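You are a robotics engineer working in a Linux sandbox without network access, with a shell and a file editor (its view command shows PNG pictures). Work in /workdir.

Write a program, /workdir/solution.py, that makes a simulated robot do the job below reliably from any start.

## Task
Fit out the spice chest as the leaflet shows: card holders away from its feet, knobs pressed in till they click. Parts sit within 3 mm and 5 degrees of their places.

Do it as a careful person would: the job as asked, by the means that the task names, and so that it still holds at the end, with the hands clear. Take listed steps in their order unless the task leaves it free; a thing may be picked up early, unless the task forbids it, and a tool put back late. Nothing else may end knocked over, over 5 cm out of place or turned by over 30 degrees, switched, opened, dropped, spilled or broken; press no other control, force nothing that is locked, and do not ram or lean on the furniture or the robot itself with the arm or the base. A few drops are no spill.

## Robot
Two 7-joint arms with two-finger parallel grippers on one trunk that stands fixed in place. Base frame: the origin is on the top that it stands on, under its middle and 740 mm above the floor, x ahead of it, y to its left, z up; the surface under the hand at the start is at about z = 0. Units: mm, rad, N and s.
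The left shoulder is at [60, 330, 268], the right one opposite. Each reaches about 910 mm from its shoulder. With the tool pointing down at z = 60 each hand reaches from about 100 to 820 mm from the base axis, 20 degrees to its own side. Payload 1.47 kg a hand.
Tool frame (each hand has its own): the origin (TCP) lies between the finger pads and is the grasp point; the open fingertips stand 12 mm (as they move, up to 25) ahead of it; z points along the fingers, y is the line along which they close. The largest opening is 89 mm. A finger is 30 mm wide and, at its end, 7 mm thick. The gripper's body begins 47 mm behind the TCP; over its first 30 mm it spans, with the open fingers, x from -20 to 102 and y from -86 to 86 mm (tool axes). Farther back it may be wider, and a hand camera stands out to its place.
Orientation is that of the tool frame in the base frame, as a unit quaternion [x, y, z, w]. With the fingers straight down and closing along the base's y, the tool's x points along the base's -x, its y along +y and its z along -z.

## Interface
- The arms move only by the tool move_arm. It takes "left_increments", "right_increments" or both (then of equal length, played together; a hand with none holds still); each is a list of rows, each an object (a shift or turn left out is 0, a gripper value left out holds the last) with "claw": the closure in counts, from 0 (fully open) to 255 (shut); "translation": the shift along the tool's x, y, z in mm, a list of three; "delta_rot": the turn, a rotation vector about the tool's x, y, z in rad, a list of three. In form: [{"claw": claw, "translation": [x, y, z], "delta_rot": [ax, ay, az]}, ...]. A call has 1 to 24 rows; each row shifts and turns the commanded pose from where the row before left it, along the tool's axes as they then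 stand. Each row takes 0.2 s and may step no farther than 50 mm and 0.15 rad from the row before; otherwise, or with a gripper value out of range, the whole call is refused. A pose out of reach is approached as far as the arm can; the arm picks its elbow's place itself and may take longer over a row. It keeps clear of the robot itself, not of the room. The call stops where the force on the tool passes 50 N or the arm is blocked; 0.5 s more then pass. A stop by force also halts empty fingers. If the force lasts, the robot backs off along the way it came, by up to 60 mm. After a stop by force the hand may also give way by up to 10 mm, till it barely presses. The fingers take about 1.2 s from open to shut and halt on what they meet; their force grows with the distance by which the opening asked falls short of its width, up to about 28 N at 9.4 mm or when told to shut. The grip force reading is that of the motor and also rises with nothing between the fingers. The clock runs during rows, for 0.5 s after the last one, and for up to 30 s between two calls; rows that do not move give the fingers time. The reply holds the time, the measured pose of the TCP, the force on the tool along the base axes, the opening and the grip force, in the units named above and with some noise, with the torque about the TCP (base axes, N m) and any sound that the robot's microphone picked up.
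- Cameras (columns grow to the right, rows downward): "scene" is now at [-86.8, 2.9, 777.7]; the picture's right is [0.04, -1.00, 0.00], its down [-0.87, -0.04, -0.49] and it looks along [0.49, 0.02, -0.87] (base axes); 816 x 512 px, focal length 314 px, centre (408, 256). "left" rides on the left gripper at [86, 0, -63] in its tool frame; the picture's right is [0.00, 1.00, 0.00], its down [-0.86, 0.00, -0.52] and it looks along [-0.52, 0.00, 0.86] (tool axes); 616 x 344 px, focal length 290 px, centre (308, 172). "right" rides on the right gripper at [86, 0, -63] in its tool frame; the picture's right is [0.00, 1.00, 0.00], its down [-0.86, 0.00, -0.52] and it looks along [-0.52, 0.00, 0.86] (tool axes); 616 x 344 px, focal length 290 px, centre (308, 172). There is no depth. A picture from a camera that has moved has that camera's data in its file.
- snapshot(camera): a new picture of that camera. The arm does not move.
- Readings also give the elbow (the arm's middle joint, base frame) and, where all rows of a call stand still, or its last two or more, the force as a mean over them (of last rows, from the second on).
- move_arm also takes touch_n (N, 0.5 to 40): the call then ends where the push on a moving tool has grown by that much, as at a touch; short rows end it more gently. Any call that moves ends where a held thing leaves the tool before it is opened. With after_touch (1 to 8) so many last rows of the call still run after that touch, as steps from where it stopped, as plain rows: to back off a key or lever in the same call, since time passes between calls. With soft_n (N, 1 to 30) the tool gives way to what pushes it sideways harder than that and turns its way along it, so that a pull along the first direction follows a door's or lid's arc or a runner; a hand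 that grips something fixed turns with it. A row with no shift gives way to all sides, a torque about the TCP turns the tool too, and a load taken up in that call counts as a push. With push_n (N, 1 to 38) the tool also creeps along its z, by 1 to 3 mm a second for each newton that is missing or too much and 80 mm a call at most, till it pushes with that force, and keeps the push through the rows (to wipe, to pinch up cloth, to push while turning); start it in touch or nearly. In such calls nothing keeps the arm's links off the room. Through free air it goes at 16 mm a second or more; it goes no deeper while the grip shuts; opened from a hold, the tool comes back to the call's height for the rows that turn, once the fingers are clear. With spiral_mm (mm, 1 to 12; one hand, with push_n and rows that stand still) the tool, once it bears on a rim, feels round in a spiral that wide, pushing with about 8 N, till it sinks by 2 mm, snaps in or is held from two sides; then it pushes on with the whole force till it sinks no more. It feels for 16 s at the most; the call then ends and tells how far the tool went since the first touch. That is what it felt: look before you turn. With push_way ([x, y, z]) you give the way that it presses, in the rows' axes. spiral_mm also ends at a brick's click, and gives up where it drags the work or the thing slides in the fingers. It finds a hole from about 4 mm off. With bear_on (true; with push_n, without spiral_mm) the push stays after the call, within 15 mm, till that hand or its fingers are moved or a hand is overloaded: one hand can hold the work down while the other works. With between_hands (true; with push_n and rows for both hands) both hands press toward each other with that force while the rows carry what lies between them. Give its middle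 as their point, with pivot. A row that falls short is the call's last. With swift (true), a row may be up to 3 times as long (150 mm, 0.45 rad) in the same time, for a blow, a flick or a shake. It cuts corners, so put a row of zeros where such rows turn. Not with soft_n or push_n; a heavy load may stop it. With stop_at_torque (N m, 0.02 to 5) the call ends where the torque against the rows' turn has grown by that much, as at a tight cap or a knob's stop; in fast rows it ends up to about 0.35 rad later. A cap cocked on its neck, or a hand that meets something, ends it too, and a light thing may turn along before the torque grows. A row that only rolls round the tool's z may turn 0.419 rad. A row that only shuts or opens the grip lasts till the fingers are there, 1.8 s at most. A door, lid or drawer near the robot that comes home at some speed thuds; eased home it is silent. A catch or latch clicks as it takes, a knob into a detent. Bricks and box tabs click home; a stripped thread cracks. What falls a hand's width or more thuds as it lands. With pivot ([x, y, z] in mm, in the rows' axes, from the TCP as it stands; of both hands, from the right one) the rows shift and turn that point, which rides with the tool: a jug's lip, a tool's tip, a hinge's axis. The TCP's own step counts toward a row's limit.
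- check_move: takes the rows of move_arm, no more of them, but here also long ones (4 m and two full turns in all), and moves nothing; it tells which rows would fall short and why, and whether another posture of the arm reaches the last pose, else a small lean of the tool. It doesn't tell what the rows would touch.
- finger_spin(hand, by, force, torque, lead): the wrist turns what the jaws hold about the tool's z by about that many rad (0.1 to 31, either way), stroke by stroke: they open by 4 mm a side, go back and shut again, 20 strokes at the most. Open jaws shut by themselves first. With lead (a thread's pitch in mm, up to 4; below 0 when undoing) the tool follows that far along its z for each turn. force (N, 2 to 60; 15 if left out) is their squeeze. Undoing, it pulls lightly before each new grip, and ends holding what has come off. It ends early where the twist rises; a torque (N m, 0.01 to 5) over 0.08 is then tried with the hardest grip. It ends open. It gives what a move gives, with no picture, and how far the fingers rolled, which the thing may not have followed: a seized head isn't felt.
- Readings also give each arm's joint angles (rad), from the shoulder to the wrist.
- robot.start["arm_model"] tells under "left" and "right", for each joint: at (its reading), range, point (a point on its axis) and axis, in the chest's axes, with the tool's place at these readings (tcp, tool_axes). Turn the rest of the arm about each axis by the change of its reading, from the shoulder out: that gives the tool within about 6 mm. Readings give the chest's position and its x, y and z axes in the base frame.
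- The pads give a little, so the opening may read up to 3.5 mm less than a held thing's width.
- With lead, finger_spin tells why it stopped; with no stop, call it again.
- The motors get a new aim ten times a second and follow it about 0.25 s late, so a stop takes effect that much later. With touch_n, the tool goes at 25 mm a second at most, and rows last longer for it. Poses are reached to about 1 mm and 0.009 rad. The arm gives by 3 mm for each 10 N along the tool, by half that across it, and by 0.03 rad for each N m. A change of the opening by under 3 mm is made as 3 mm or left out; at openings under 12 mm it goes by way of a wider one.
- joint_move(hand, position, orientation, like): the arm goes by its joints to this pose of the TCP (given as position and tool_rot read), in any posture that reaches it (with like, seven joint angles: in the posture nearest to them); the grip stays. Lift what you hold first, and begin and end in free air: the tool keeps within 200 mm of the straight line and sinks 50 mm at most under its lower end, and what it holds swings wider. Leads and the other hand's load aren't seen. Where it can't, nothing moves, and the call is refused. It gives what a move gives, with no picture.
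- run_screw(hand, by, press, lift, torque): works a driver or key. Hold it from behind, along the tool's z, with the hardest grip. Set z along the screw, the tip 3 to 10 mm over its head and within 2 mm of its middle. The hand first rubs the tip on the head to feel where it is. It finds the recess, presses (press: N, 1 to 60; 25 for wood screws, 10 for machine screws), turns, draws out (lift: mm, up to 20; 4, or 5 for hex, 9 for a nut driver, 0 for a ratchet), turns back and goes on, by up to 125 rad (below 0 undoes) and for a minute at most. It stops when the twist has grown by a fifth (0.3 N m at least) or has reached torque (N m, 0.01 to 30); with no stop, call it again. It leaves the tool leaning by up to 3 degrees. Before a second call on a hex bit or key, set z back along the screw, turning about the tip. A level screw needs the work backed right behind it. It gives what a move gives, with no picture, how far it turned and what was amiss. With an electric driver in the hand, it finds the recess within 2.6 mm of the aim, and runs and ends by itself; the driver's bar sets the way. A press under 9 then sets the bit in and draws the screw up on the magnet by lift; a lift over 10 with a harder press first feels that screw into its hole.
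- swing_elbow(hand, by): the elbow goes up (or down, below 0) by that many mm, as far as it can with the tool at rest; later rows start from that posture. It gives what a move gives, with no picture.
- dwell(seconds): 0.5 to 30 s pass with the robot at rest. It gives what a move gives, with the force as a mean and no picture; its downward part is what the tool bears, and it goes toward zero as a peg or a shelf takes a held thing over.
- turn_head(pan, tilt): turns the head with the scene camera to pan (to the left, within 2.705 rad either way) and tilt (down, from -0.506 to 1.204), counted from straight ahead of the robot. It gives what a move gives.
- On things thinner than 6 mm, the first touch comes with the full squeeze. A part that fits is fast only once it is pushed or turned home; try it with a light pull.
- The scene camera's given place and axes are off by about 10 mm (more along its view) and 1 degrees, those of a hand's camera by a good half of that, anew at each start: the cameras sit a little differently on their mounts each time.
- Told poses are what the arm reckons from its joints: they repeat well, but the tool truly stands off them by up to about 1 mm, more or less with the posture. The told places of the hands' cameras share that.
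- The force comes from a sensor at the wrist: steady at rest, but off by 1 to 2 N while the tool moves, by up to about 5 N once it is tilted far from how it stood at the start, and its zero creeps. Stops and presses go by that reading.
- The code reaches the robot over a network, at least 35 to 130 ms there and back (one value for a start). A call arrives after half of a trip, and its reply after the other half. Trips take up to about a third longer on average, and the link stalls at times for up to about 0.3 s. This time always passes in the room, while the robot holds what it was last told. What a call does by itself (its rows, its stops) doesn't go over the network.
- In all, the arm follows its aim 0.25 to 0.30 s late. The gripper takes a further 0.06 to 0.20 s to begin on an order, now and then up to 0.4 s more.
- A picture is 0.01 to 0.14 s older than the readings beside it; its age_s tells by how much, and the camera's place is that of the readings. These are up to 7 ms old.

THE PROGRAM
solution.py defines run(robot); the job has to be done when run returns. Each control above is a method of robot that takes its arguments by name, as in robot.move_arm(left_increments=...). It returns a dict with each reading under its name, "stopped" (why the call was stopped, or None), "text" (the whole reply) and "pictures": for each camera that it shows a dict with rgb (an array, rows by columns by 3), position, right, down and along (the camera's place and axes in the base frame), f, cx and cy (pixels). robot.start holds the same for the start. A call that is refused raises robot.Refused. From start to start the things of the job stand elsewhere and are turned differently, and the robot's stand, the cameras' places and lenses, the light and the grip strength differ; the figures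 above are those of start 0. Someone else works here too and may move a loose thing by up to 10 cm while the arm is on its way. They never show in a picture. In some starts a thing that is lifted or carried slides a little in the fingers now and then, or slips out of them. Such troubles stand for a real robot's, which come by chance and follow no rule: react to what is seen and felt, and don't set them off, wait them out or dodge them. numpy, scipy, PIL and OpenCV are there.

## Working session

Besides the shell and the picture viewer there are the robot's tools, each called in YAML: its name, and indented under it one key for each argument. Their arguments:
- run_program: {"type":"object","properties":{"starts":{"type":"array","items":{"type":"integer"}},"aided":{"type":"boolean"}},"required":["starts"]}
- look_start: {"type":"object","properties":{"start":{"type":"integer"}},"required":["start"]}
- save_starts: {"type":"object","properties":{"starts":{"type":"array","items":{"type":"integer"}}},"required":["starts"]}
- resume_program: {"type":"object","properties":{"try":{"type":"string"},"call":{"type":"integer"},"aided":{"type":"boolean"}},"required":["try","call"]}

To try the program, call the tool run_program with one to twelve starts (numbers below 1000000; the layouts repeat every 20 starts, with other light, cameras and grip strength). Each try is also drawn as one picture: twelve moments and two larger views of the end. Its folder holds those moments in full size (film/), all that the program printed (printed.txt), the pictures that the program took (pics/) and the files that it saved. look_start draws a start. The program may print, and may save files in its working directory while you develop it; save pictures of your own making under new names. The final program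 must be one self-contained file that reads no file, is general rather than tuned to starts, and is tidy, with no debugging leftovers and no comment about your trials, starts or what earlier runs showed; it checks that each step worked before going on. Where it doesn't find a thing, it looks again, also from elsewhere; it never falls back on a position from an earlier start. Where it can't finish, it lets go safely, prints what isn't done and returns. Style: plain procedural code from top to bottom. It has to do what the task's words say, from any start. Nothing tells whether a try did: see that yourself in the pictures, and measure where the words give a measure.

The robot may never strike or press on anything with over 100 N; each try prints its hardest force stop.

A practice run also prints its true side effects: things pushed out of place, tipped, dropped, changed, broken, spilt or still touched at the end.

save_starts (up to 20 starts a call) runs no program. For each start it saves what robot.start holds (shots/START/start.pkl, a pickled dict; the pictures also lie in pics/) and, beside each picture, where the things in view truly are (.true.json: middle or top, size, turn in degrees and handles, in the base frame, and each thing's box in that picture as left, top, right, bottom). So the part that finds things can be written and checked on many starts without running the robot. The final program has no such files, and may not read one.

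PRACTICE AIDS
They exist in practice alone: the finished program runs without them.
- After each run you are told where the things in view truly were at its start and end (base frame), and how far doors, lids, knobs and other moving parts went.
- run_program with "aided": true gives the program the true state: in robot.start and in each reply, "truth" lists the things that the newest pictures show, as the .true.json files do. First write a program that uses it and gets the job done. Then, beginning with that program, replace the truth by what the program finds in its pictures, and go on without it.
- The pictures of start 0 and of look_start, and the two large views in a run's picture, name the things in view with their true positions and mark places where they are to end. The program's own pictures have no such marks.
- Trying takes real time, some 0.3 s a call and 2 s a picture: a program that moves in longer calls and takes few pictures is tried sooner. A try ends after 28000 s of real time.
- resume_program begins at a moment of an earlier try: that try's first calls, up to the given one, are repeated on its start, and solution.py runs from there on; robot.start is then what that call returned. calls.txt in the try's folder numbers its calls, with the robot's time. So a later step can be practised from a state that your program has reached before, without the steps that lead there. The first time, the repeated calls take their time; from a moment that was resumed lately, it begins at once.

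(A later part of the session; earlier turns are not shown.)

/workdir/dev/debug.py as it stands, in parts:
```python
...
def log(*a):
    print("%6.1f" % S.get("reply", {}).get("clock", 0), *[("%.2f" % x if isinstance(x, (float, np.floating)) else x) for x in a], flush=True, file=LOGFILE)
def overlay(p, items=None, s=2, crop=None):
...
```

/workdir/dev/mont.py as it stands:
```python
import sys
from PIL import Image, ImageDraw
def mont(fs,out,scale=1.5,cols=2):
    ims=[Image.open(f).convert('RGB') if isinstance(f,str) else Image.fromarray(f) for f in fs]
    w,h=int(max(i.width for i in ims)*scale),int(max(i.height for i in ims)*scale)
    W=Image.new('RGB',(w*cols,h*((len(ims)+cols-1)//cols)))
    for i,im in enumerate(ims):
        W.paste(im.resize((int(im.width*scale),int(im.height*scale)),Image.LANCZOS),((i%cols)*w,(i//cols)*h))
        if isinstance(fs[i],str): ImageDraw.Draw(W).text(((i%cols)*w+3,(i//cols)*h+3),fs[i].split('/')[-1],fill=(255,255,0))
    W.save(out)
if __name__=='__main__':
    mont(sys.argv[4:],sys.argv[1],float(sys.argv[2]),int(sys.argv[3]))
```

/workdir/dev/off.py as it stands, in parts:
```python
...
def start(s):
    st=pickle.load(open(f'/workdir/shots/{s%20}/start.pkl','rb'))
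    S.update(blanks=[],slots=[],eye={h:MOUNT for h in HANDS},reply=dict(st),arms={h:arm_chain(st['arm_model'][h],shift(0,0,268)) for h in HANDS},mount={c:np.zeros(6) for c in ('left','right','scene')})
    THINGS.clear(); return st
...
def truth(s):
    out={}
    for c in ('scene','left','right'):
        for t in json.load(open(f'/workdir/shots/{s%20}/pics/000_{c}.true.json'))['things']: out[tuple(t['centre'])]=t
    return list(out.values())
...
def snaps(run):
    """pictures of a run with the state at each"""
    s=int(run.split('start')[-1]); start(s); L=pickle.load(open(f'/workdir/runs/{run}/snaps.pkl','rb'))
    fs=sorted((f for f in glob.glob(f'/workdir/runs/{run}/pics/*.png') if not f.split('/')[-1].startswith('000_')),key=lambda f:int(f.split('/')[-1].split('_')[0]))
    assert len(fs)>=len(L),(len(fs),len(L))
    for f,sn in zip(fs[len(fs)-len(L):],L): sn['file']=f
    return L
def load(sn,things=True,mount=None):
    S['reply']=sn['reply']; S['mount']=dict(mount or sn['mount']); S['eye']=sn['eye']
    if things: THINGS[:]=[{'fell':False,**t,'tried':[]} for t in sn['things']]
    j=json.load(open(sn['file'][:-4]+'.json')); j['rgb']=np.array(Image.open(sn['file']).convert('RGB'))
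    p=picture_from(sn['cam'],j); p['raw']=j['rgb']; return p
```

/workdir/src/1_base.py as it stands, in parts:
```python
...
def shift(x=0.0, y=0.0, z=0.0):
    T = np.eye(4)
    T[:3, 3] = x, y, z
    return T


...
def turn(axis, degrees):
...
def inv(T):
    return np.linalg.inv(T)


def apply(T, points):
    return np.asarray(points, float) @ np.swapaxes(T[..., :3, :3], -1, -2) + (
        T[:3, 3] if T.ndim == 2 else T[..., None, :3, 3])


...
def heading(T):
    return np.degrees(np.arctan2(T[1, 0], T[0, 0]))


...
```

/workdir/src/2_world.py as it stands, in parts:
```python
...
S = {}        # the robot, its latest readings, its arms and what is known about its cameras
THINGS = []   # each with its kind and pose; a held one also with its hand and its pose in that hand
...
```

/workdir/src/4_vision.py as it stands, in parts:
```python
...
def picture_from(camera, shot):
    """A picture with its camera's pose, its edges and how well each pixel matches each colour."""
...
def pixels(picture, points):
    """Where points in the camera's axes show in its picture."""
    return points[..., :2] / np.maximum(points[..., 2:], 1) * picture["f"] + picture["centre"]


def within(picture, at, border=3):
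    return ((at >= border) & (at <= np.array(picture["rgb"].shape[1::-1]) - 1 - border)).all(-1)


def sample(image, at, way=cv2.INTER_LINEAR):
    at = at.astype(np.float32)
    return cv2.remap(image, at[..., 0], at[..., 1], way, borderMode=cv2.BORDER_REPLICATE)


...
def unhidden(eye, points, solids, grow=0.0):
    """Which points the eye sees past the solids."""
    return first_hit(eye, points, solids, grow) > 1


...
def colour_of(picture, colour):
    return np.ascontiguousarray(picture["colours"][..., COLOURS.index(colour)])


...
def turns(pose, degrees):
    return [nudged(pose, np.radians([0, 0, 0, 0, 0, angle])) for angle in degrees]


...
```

save_starts:
  starts: [40,41,42,43,44,45,46,47,48,49,50,51,52,53,54,55,56,57,58,59]

```text
shots/40: start.pkl, pics/000_scene.true.json, pics/000_right.true.json, pics/000_left.true.json
shots/41: start.pkl, pics/000_scene.true.json, pics/000_right.true.json, pics/000_left.true.json
shots/42: start.pkl, pics/000_scene.true.json, pics/000_right.true.json, pics/000_left.true.json
shots/43: start.pkl, pics/000_scene.true.json, pics/000_right.true.json, pics/000_left.true.json
shots/44: start.pkl, pics/000_scene.true.json, pics/000_right.true.json, pics/000_left.true.json
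shots/45: start.pkl, pics/000_scene.true.json, pics/000_right.true.json, pics/000_left.true.json
shots/46: start.pkl, pics/000_scene.true.json, pics/000_right.true.json, pics/000_left.true.json
shots/47: start.pkl, pics/000_scene.true.json, pics/000_right.true.json, pics/000_left.true.json
shots/48: start.pkl, pics/000_scene.true.json, pics/000_right.true.json, pics/000_left.true.json
shots/49: start.pkl, pics/000_scene.true.json, pics/000_right.true.json, pics/000_left.true.json
shots/50: start.pkl, pics/000_scene.true.json, pics/000_right.true.json, pics/000_left.true.json
shots/51: start.pkl, pics/000_scene.true.json, pics/000_right.true.json, pics/000_left.true.json
shots/52: start.pkl, pics/000_scene.true.json, pics/000_right.true.json, pics/000_left.true.json
shots/53: start.pkl, pics/000_scene.true.json, pics/000_right.true.json, pics/000_left.true.json
shots/54: start.pkl, pics/000_scene.true.json, pics/000_right.true.json, pics/000_left.true.json
shots/55: start.pkl, pics/000_scene.true.json, pics/000_right.true.json, pics/000_left.true.json
shots/56: start.pkl, pics/000_scene.true.json, pics/000_right.true.json, pics/000_left.true.json
shots/57: start.pkl, pics/000_scene.true.json, pics/000_right.true.json, pics/000_left.true.json
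shots/58: start.pkl, pics/000_scene.true.json, pics/000_right.true.json, pics/000_left.true.json
shots/59: start.pkl, pics/000_scene.true.json, pics/000_right.true.json, pics/000_left.true.json
```

```bash
cd /workdir && grep -h -B2 "TROUBLE.*slipped" runs/0*/log.txt | grep -v HEARD | grep "slipped" | awk '{$1="";print}' | sort | uniq -c; for f in $(grep -l "divider slipped" runs/0*/log.txt); do echo $f; grep -B5 -A8 "divider slipped" $f | cut -c1-170; done
```

```text
      3  TROUBLE the deep drawer slipped out of the fingers
      6  TROUBLE the knob slipped out of the fingers
      1  TROUBLE the shallow drawer slipped out of the fingers
      1  TROUBLE the short divider slipped out of the fingers
runs/025_start15/log.txt
 186.1 DONE short divider
 191.0 PLAN short divider left True 0.44 [668.06 343.89  80.  ] [0. 0. 1.] -> [431.5  162.46  80.  ] [-0.  0.  1.] lean 0 width 6.00
 200.4    before grip short divider 0.93 1.00 [-0.83 -1.42 -0.02] 0.12
 205.7    gripped 6.00 [0.01 0.08 0.14]
 207.3    STOP: stopped in row 4 (left hand): the held thing left the tool; the commanded pose is now the measured one
 207.3 TROUBLE the short divider slipped out of the fingers
 214.6    changes []
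 219.5 inspect short divider -> short divider 0.84 [667.8  347.32  80.  ] [-0.  0.  1.] -135
 225.1 PLAN short divider left True 0.44 [667.8  347.32  80.  ] [-0.  0.  1.] -> [431.5  162.46  80.  ] [-0.  0.  1.] lean 0 width 6.00
 233.8    before grip short divider 0.83 0.97 [-4.04 -2.69 -0.01] 0.40
 238.9    gripped 6.00 [ 1.31 -1.2   0.11]
 244.9    chest 0.95 [-0.03  0.63  0.45] [ 0.16 -0.07 -0.15]
 252.5    chest 0.83 [-0.83 -0.02 -1.54] [ 0.01 -0.   -0.05]
 258.9    held short divider 0.80 0.77 [-1.05  0.15 -1.54] [-0.1  -0.17  0.03]
```

save_starts:
  starts: [60,61,62,63,64,65,66,67,68,69,70,71,72,73,74,75,76,77,78,79]

```text
shots/60: start.pkl, pics/000_scene.true.json, pics/000_right.true.json, pics/000_left.true.json
shots/61: start.pkl, pics/000_scene.true.json, pics/000_right.true.json, pics/000_left.true.json
shots/62: start.pkl, pics/000_scene.true.json, pics/000_right.true.json, pics/000_left.true.json
shots/63: start.pkl, pics/000_scene.true.json, pics/000_right.true.json, pics/000_left.true.json
shots/64: start.pkl, pics/000_scene.true.json, pics/000_right.true.json, pics/000_left.true.json
shots/65: start.pkl, pics/000_scene.true.json, pics/000_right.true.json, pics/000_left.true.json
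shots/66: start.pkl, pics/000_scene.true.json, pics/000_right.true.json, pics/000_left.true.json
shots/67: start.pkl, pics/000_scene.true.json, pics/000_right.true.json, pics/000_left.true.json
shots/68: start.pkl, pics/000_scene.true.json, pics/000_right.true.json, pics/000_left.true.json
shots/69: start.pkl, pics/000_scene.true.json, pics/000_right.true.json, pics/000_left.true.json
shots/70: start.pkl, pics/000_scene.true.json, pics/000_right.true.json, pics/000_left.true.json
shots/71: start.pkl, pics/000_scene.true.json, pics/000_right.true.json, pics/000_left.true.json
shots/72: start.pkl, pics/000_scene.true.json, pics/000_right.true.json, pics/000_left.true.json
shots/73: start.pkl, pics/000_scene.true.json, pics/000_right.true.json, pics/000_left.true.json
shots/74: start.pkl, pics/000_scene.true.json, pics/000_right.true.json, pics/000_left.true.json
shots/75: start.pkl, pics/000_scene.true.json, pics/000_right.true.json, pics/000_left.true.json
shots/76: start.pkl, pics/000_scene.true.json, pics/000_right.true.json, pics/000_left.true.json
shots/77: start.pkl, pics/000_scene.true.json, pics/000_right.true.json, pics/000_left.true.json
shots/78: start.pkl, pics/000_scene.true.json, pics/000_right.true.json, pics/000_left.true.json
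shots/79: start.pkl, pics/000_scene.true.json, pics/000_right.true.json, pics/000_left.true.json
```

save_starts:
  starts: [86,106,126,146,166,82,83,87,90,91,96,97,102,103,107,110,111,116,117,88]

```text
shots/86: start.pkl, pics/000_scene.true.json, pics/000_right.true.json, pics/000_left.true.json
shots/106: start.pkl, pics/000_scene.true.json, pics/000_right.true.json, pics/000_left.true.json
shots/126: start.pkl, pics/000_scene.true.json, pics/000_right.true.json, pics/000_left.true.json
shots/146: start.pkl, pics/000_scene.true.json, pics/000_right.true.json, pics/000_left.true.json
shots/166: start.pkl, pics/000_scene.true.json, pics/000_right.true.json, pics/000_left.true.json
shots/82: start.pkl, pics/000_scene.true.json, pics/000_right.true.json, pics/000_left.true.json
shots/83: start.pkl, pics/000_scene.true.json, pics/000_right.true.json, pics/000_left.true.json
shots/87: start.pkl, pics/000_scene.true.json, pics/000_right.true.json, pics/000_left.true.json
shots/90: start.pkl, pics/000_scene.true.json, pics/000_right.true.json, pics/000_left.true.json
shots/91: start.pkl, pics/000_scene.true.json, pics/000_right.true.json, pics/000_left.true.json
shots/96: start.pkl, pics/000_scene.true.json, pics/000_right.true.json, pics/000_left.true.json
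shots/97: start.pkl, pics/000_scene.true.json, pics/000_right.true.json, pics/000_left.true.json
shots/102: start.pkl, pics/000_scene.true.json, pics/000_right.true.json, pics/000_left.true.json
shots/103: start.pkl, pics/000_scene.true.json, pics/000_right.true.json, pics/000_left.true.json
shots/107: start.pkl, pics/000_scene.true.json, pics/000_right.true.json, pics/000_left.true.json
shots/110: start.pkl, pics/000_scene.true.json, pics/000_right.true.json, pics/000_left.true.json
shots/111: start.pkl, pics/000_scene.true.json, pics/000_right.true.json, pics/000_left.true.json
shots/116: start.pkl, pics/000_scene.true.json, pics/000_right.true.json, pics/000_left.true.json
shots/117: start.pkl, pics/000_scene.true.json, pics/000_right.true.json, pics/000_left.true.json
shots/88: start.pkl, pics/000_scene.true.json, pics/000_right.true.json, pics/000_left.true.json
```

```bash
cd /workdir && for f in $(grep -l "slipped" runs/0*/log.txt); do echo $f; grep -B4 "TROUBLE.*slipped" $f | grep -v HEARD | cut -c1-130; done
```

```text
runs/017_start2/log.txt
 439.7 PLAN shallow drawer left True 0.62
 444.8    before grip shallow drawer 0.94 1.00 [-0.06 -0.73  1.55] 0.49
 450.9    gripped 52.90 [-0.02  0.15  0.85]
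 452.5    stop: stopped in row 4 (left hand): the held thing left the tool; the commanded pose is now the measured one
 452.5 TROUBLE the shallow drawer slipped out of the fingers
runs/022_start0/log.txt
1022.4    before grip knob 0.83 1.00 [-0.65 -1.1  -0.03] 1.05
1028.1    table at -3.14 [-1.2  0.   2.3]
1030.3    gripped 18.40 [-1.06  0.16  0.29]
1031.8    STOP: stopped in row 4 (left hand): the held thing left the tool; the commanded pose is now the measured one
1031.8 TROUBLE the knob slipped out of the fingers
runs/023_start11/log.txt
 426.4 PLAN deep drawer left True 1.64 [768.43 363.74  74.  ] -> [459.94  14.27  80.  ] lean 15 width 53.00
 436.2    before grip deep drawer 0.90 1.00 [-0.05  0.44  1.7 ] 0.07
 443.6    gripped 52.80 [-0.35  0.12  0.16]
 445.5    STOP: stopped in row 4 (left hand): the held thing left the tool; the commanded pose is now the measured one
 445.5 TROUBLE the deep drawer slipped out of the fingers
runs/023_start2/log.txt
 374.7 PLAN deep drawer left False 5.40 [847.88 215.11  74.  ] -> [ 400. -200.   74.] lean 30 width 53.00
 380.4    before grip deep drawer 0.86 1.00 [-0.61  0.48  1.22] 0.22
 387.3    gripped 52.90 [0.24 0.   0.41]
 389.0    STOP: stopped in row 4 (left hand): the held thing left the tool; the commanded pose is now the measured one
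 389.0 TROUBLE the deep drawer slipped out of the fingers
runs/023_start6/log.txt
1063.3    table at -1.31 [-0.4  0.5 -0.3]
1065.6    gripped 18.50 [ 0.06  0.32 -0.71]
1069.5    STOP: stopped (left hand): the held thing left the tool; the commanded pose is now the measured one
1069.5 TROUBLE the knob slipped out of the fingers
runs/024_start15/log.txt
 255.2 inspect deep drawer -> deep drawer 0.86 0.86 [263.89 -42.88  74.  ] [ 0. -0.  1.] 33
 265.6    before grip deep drawer 0.87 1.00 [-0.15 -0.65  0.71] 0.21
 271.6    gripped 53.30 [0.05 0.3  0.38]
 273.1    STOP: stopped in row 4 (right hand): the held thing left the tool; the commanded pose is now the measured one
 273.1 TROUBLE the deep drawer slipped out of the fingers
runs/025_start15/log.txt
 191.0 PLAN short divider left True 0.44 [668.06 343.89  80.  ] [0. 0. 1.] -> [431.5  162.46  80.  ] [-0.  0.  1.] lean 0 width 6.
 200.4    before grip short divider 0.93 1.00 [-0.83 -1.42 -0.02] 0.12
 205.7    gripped 6.00 [0.01 0.08 0.14]
 207.3    STOP: stopped in row 4 (left hand): the held thing left the tool; the commanded pose is now the measured one
 207.3 TROUBLE the short divider slipped out of the fingers
runs/025_start17/log.txt
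 955.9    before grip knob 0.90 1.00 [ 0.17  0.35 -0.45] 0.14
 961.7    table at -1.92 [-0.5  0.3  0.9]
 964.0    gripped 30.00 [-0.12 -0.03  0.01]
 969.1    STOP: stopped in row 3 (left hand): the held thing left the tool; the commanded pose is now the measured one
 969.1 TROUBLE the knob slipped out of the fingers
runs/025_start2/log.txt
 803.2    table at -2.10 [-0.1  0.2  0.4]
 805.6    gripped 18.40 [-0.02 -0.11 -0.29]
 809.2    STOP: stopped (left hand): the held thing left the tool; the commanded pose is now the measured one
 809.2 TROUBLE the knob slipped out of the fingers
runs/026_start20/log.txt
 616.6    table at -2.16 [ 0.4 -0.6  0. ]
 618.8    gripped 18.40 [ 0.5  -0.79 -0.39]
 621.9    STOP: stopped (right hand): the held thing left the tool; the commanded pose is now the measured one
 621.9 TROUBLE the knob slipped out of the fingers
runs/026_start29/log.txt
 732.5    table at -1.74 [-0.1 -0.4  0.7]
 734.5    gripped 18.30 [-0.19 -0.33  0.02]
 739.7    STOP: stopped (left hand): the held thing left the tool; the commanded pose is now the measured one
 739.7 TROUBLE the knob slipped out of the fingers
```

```bash
cd /workdir && cat > dev/fx.py <<'EOF'
# fx.py PART: fixtures in start pictures and in parked head pictures, against the truth
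exec(open('/workdir/dev/off.py').read())
def chest_true(s):
    ld=[t for t in truth(s) if 'long' in t['name']][0]; return shift(*ld['centre'][:2])@turn('z',ld['yaw'])@shift(265,-107)
def cases():
    seen=set()
    for run in sorted((os.path.basename(d) for d in glob.glob('/workdir/runs/0[2-9]*_*') if os.path.exists(d+'/snaps.pkl')),reverse=True):
        s=int(run.split('start')[-1])
        if s in seen or int(run[:3])<23: continue
        seen.add(s); yield 'P',s,run
    for s in sorted(int(os.path.basename(d)) for d in glob.glob('/workdir/shots/*')):
        if s>=20: yield 'S',s,None
def case(tag,s,run):
    if tag=='P':
        L=snaps(run); p=load(L[0],mount={c:np.zeros(6) for c in ('left','right','scene')})
    else:
        start(s); st=pickle.load(open(f'/workdir/shots/{s}/start.pkl','rb')); S['reply']=dict(st); p=picture_from('scene',st['pictures']['scene']); p['raw']=st['pictures']['scene']['rgb']
    THINGS.clear(); return p
EOF
cat > /tmp/b1.py <<'EOF'
exec(open('/workdir/dev/fx.py').read())
def board(picture, chest):
    matches, ahead = [], np.arange(200, 1000, 4)
    for frame in turns(chest, range(0, 360, 90)):
        grid = apply(frame, np.dstack(np.meshgrid(np.arange(-700, 701, 20), ahead, [0])))
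        at = pixels(picture, apply(inv(picture["pose"]), grid))
        bench, wood = (sample(colour_of(picture, colour), at) * within(picture, at) for colour in ("grey", "wood"))
        steps = [(bench[k - 8:k].mean(0) * wood[k:k + 8].mean(0) * wood[k:k + 40].mean(0)).sum() for k in range(8, len(ahead) - 40)]
        matches.append((max(steps), frame @ shift(y=ahead[8 + np.argmax(steps)])))
    return sorted(matches,key=lambda m:-m[0])
for tag,s,run in cases():
    p=case(tag,s,run); C=chest_true(s); m=board(p,C); B=inv(C)@m[0][1]
    print(tag,s,round(heading(C)),'%.1f %.1f'%(m[0][0],m[1][0]),B[:2,3].round(),end=' | ')
EOF
python3 /tmp/b1.py
```

```text
P 38 -135 25.2 22.1 [ -0. 420.] | P 34 -135 23.3 21.5 [  0. 416.] | P 32 -135 33.2 17.1 [  0. 652.] | P 30 0 34.0 14.6 [  0. 508.] | P 29 -135 32.2 21.1 [ -0. 628.] | P 28 -135 26.1 22.8 [  0. 668.] | P 26 -90 30.6 9.6 [  0. 664.] | P 24 -135 25.8 23.0 [ -0. 616.] | P 23 0 34.0 13.3 [  0. 532.] | P 21 -135 28.2 14.2 [  0. 712.] | P 20 -135 24.5 21.8 [  0. 408.] | P 7 0 31.5 11.0 [  0. 588.] | P 5 -135 24.7 18.7 [  0. 568.] | P 2 0 27.7 10.7 [  0. 528.] | P 19 -135 25.4 20.4 [  0. 624.] | P 17 0 16.3 11.0 [  0. 576.] | P 16 0 28.8 16.4 [  0. 512.] | P 15 -135 31.2 22.9 [  0. 828.] | P 14 -135 27.0 22.3 [  0. 424.] | P 13 -135 26.6 24.2 [ -0. 436.] | P 11 0 26.0 13.1 [  0. 536.] | P 18 -135 28.8 19.9 [  0. 644.] | P 9 -135 34.4 21.6 [ -0. 580.] | P 8 -135 30.4 23.1 [  0. 644.] | P 6 -90 35.0 10.8 [  0. 712.] | P 3 0 33.3 13.1 [  0. 560.] | P 12 -135 33.3 21.1 [  0. 680.] | S 40 -135 25.5 7.1 [  0. 444.] | S 41 -135 25.1 8.7 [  0. 644.] | S 42 0 10.8 7.2 [736.  -0.] | S 43 0 35.9 6.8 [  0. 540.] | S 44 -135 20.9 12.8 [  0. 424.] | S 45 -135 25.0 20.5 [ -0. 428.] | S 46 -90 25.9 10.2 [  0. 424.] | S 47 0 23.5 15.5 [  0. 516.]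 | S 48 -135 21.5 15.5 [  0. 420.] | S 49 -135 18.4 16.7 [ -0. 420.] | S 50 0 19.5 11.4 [  0. 532.] | S 51 0 27.3 11.5 [  0. 552.] | S 52 -135 20.8 19.6 [-724.    0.] | S 53 -135 19.7 19.3 [-704.    0.] | S 54 -135 23.9 10.1 [ -0. 412.] | S 55 -135 24.3 14.1 [ -0. 648.] | S 56 0 17.6 16.0 [-520.    0.] | S 57 0 19.9 10.7 [  0. 516.] | S 58 -135 22.2 8.3 [ -0. 460.] | S 59 -135 26.2 11.5 [ -0. 440.] | S 60 -135 25.2 12.3 [  0. 416.] | S 61 -135 23.1 10.9 [ -0. 412.] | S 62 0 19.1 14.3 [  0. 560.] | S 63 0 27.8 12.5 [  0. 508.] | S 64 -135 27.0 14.2 [ -0. 628.] | S 65 -135 23.8 7.1 [ -0. 432.] | S 66 -90 24.5 11.0 [  0. 712.] | S 67 0 20.4 13.3 [  0. 536.] | S 68 -135 23.8 13.2 [  0. 408.] | S 69 -135 16.9 13.4 [ -0. 404.] | S 70 0 24.9 10.6 [  0. 516.] | S 71 0 28.7 9.7 [  0. 528.] | S 72 -135 20.5 18.0 [ -0. 420.] | S 73 -135 22.0 10.2 [  0. 416.] | S 74 -135 23.7 14.6 [ -0. 436.] | S 75 -135 25.0 11.2 [ -0. 608.] | S 76 0 21.1 10.0 [  0. 564.] | S 77 0 14.9 14.1 [-500.    0.] | S 78 -135 22.0 21.9 [  0. 424.] | S 79 -135 28.3 6.8 [  0. 404.] | S 82 0 10.8 9.4 [  0. 564.] | S 83 0 21.6 10.5 [  0. 544.] | S 86 -90 26.7 9.3 [  0. 716.] | S 87 0 19.3 10.7 [  0. 524.] | S 88 -135 23.3 9.8 [  0. 396.] | S 90 0 25.9 12.4 [  0. 556.] | S 91 0 27.7 14.3 [  0. 572.] | S 96 0 18.5 11.3 [  0. 564.] | S 97 0 15.1 14.4 [-496.    0.] | S 102 0 21.7 9.3 [  0. 580.] | S 103 0 24.8 11.2 [  0. 552.] | S 106 -90 23.5 8.9 [  0. 416.] | S 107 0 24.5 13.2 [  0. 584.] | S 110 0 26.8 12.7 [  0. 492.] | S 111 0 27.2 9.1 [  0. 552.] | S 116 0 23.0 10.4 [  0. 528.] | S 117 0 13.9 11.5 [-476.    0.] | S 126 -90 27.8 10.1 [  0. 728.] | S 146 -90 27.7 11.1 [  0. 716.] | S 166 -90 26.1 11.1 [  0. 744.] | 
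```

```bash
cd /workdir && cat > /tmp/b2.py <<'EOF'
exec(open('/workdir/dev/fx.py').read())
ims=[]
for tag,s,run in cases():
    if (tag,s) not in (('P',23),('P',32),('P',26)): continue
    p=case(tag,s,run); C=chest_true(s)
    rgb=p['rgb']; y=np.log((rgb[...,1]+4)/(rgb[...,2]+4)); w=np.log((rgb[...,0]+4)/(rgb[...,1]+4))
    ims+=[overlay(p,[('back board',C@shift(0,450))],1),np.uint8(np.dstack([colour_of(p,'wood'),colour_of(p,'grey'),colour_of(p,'white')])*255)]
    for x in (300,):
        g=apply(C,[[x,k,0] for k in range(330,800,30)]); at=pixels(p,apply(inv(p['pose']),g))[None]; print(s,'w',sample(w,at)[0],'\n  y',sample(y,at)[0])
mont(ims,'/workdir/pics/a.png',1,2)
EOF
python3 /tmp/b2.py
```

```text
32 w [0.29 0.13 0.12 0.17 0.19 0.18 0.17 0.17 0.17 0.19 0.2  0.19 0.18 0.18 0.19 0.17] 
  y [0.19 0.15 0.15 0.25 0.32 0.32 0.31 0.32 0.33 0.32 0.31 0.32 0.31 0.31 0.31 0.31]
26 w [0.11 0.11 0.15 0.18 0.16 0.16 0.17 0.18 0.17 0.17 0.17 0.17 0.17 0.17 0.17 0.17] 
  y [0.12 0.11 0.2  0.32 0.28 0.28 0.3  0.31 0.32 0.32 0.31 0.31 0.31 0.3  0.3  0.31]
23 w [0.06 0.18 0.22 0.07 0.07 0.06 0.08 0.31 0.28 0.27 0.17 0.17 0.17 0.17 0.16 0.17] 
  y [0.1  0.24 0.23 0.09 0.09 0.1  0.1  0.53 0.48 0.45 0.3  0.3  0.3  0.3  0.29 0.29]
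```

View /workdir/pics/a.png

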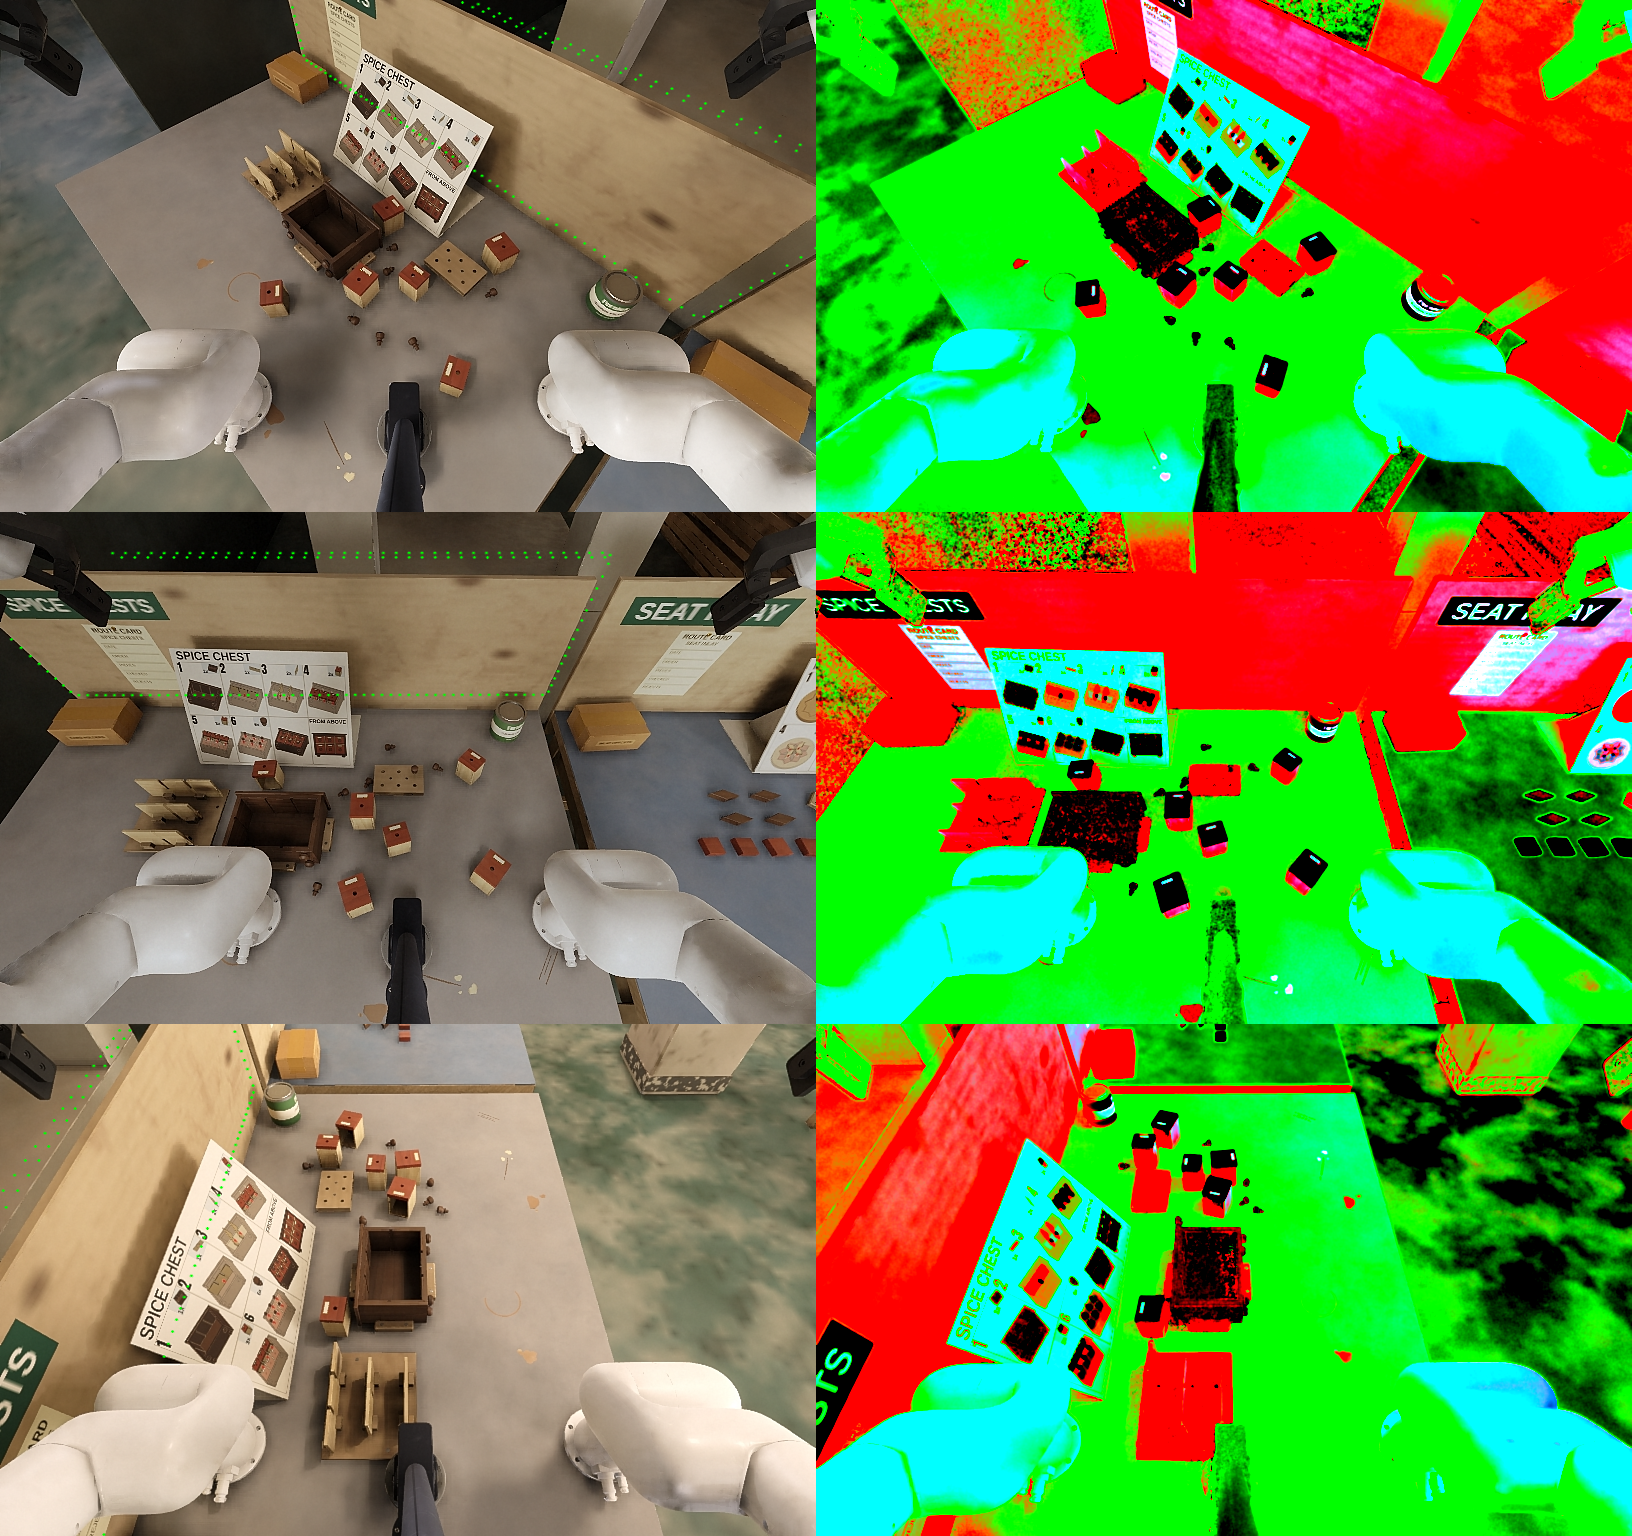

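```bash
cd /workdir && cat > /tmp/b1.py <<'EOF'
exec(open('/workdir/dev/fx.py').read())
def board(picture, chest):
    matches, ahead = [], np.arange(150, 1000, 4)
    bare = colour_of(picture, "grey") * (1 - colour_of(picture, "white"))
    for frame in turns(chest, range(0, 360, 90)):
        grid = apply(frame, np.dstack(np.meshgrid(np.arange(-700, 701, 20), ahead, [0])))
        at = pixels(picture, apply(inv(picture["pose"]), grid))
        shows = within(picture, at) & unhidden(picture["pose"][:3, 3], grid.reshape(-1, 3), picture["robot"]).reshape(at.shape[:2])
        bench, wood = (sample(mask, at) * shows for mask in (bare, colour_of(picture, "wood")))
        steps = [(bench[k - 8:k].mean(0) * bench[k - 25:k].mean(0) * wood[k:k + 8].mean(0) * wood[k:k + 40].mean(0)).sum() for k in range(25, len(ahead) - 40)]
        matches.append((max(steps), frame @ shift(y=ahead[25 + np.argmax(steps)])))
    return sorted(matches,key=lambda m:-m[0])
for tag,s,run in cases():
    p=case(tag,s,run); C=chest_true(s); m=board(p,C); B=inv(C)@m[0][1]
    print(tag,s,round(heading(C)),'%.1f %.1f'%(m[0][0],m[1][0]),B[:2,3].round(),end=' | ')
EOF
python3 /tmp/b1.py
```

```text
P 38 -135 19.3 15.3 [ -0. 422.] | P 34 -135 17.4 15.2 [  0. 414.] | P 32 -135 19.7 10.7 [  0. 418.] | P 30 0 4.0 2.4 [  0. 402.] | P 29 -135 16.2 13.9 [ -0. 422.] | P 28 -135 17.1 16.8 [  0. 422.] | P 26 -90 21.8 7.2 [  0. 390.] | P 24 -135 17.6 15.4 [  0. 398.] | P 23 0 7.7 6.1 [710.  -0.] | P 21 -135 20.5 9.7 [ -0. 450.] | P 20 -135 19.3 15.6 [ -0. 410.] | P 7 0 8.2 4.8 [690.  -0.] | P 5 -135 14.9 13.2 [  0. 414.] | P 2 0 3.9 2.5 [  0. 254.] | P 19 -135 20.5 15.7 [ -0. 402.] | P 17 0 7.0 5.0 [678.  -0.] | P 16 0 5.1 4.4 [722.  -0.] | P 15 -135 20.0 16.2 [  0. 426.] | P 14 -135 19.5 16.2 [  0. 426.] | P 13 -135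 21.8 16.9 [ -0. 434.] | P 11 0 9.5 3.8 [702.  -0.] | P 18 -135 18.4 15.0 [ -0. 422.] | P 9 -135 14.5 13.4 [-674.    0.] | P 8 -135 18.1 15.5 [  0. 418.] | P 6 -90 22.3 7.9 [  0. 430.] | P 3 0 4.9 2.4 [  0. 422.] | P 12 -135 20.9 14.4 [ -0. 430.] | S 40 -135 20.7 4.4 [ -0. 442.] | S 41 -135 13.7 3.8 [  0. 414.] | S 42 0 5.2 2.3 [738.  -0.] | S 43 0 2.3 0.8 [658.  -0.] | S 44 -135 11.1 3.0 [  0. 426.] | S 45 -135 16.0 9.0 [ -0. 426.] | S 46 -90 18.5 7.6 [  0. 422.] | S 47 0 6.6 5.2 [  0. 254.] | S 48 -135 16.1 6.2 [  0. 418.] | S 49 -135 14.5 8.5 [ -0. 422.] | S 50 0 4.3 3.5 [  0. 286.] | S 51 0 3.2 1.4 [  0. 278.] | S 52 -135 14.3 8.6 [  0. 406.] | S 53 -135 14.1 13.4 [-702.    0.] | S 54 -135 14.0 3.0 [  0. 414.] | S 55 -135 15.6 2.9 [ -0. 402.] | S 56 0 6.8 5.3 [  0. 274.] | S 57 0 6.9 6.5 [666.  -0.] | S 58 -135 18.0 6.1 [ -0. 462.] | S 59 -135 21.5 8.1 [  0. 438.] | S 60 -135 18.5 3.3 [  0. 414.] | S 61 -135 16.4 1.9 [  0. 414.] | S 62 0 3.1 2.4 [  0. 278.] | S 63 0 5.0 2.5 [678.  -0.] | S 64 -135 11.6 6.4 [  0. 414.] | S 65 -135 15.7 2.1 [ -0. 430.] | S 66 -90 8.0 6.8 [710.  -0.] | S 67 0 4.4 3.5 [  0. 270.] | S 68 -135 17.3 4.3 [  0. 410.] | S 69 -135 12.9 3.3 [ -0. 402.] | S 70 0 6.2 2.3 [706.  -0.] | S 71 0 5.5 2.9 [674.  -0.] | S 72 -135 15.6 8.2 [  0. 418.] | S 73 -135 17.7 1.7 [  0. 418.] | S 74 -135 14.0 4.2 [  0. 438.] | S 75 -135 13.4 2.1 [ -0. 390.] | S 76 0 6.9 3.1 [762.  -0.] | S 77 0 5.5 2.5 [  0. 266.] | S 78 -135 16.6 15.6 [-706.    0.] | S 79 -135 23.2 1.8 [  0. 406.] | S 82 0 4.8 3.4 [698.  -0.] | S 83 0 3.0 2.5 [  0. 250.] | S 86 -90 8.3 6.9 [  0. 402.] | S 87 0 1.9 1.3 [770.  -0.] | S 88 -135 17.9 2.7 [  0. 394.] | S 90 0 3.9 2.7 [  0. 282.] | S 91 0 4.7 3.3 [  0. 278.] | S 96 0 4.7 2.9 [686.  -0.] | S 97 0 8.7 2.4 [  0. 282.] | S 102 0 5.0 0.8 [754.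  -0.] | S 103 0 4.9 4.2 [  0. 258.] | S 106 -90 10.1 6.9 [  0. 414.] | S 107 0 6.8 2.1 [742.  -0.] | S 110 0 1.9 1.1 [770.  -0.] | S 111 0 2.2 1.1 [  0. 270.] | S 116 0 3.4 2.6 [  0. 270.] | S 117 0 4.7 4.3 [  0. 258.] | S 126 -90 8.2 6.2 [698.  -0.] | S 146 -90 8.5 7.4 [710.  -0.] | S 166 -90 14.3 7.6 [  0. 430.] | 
```

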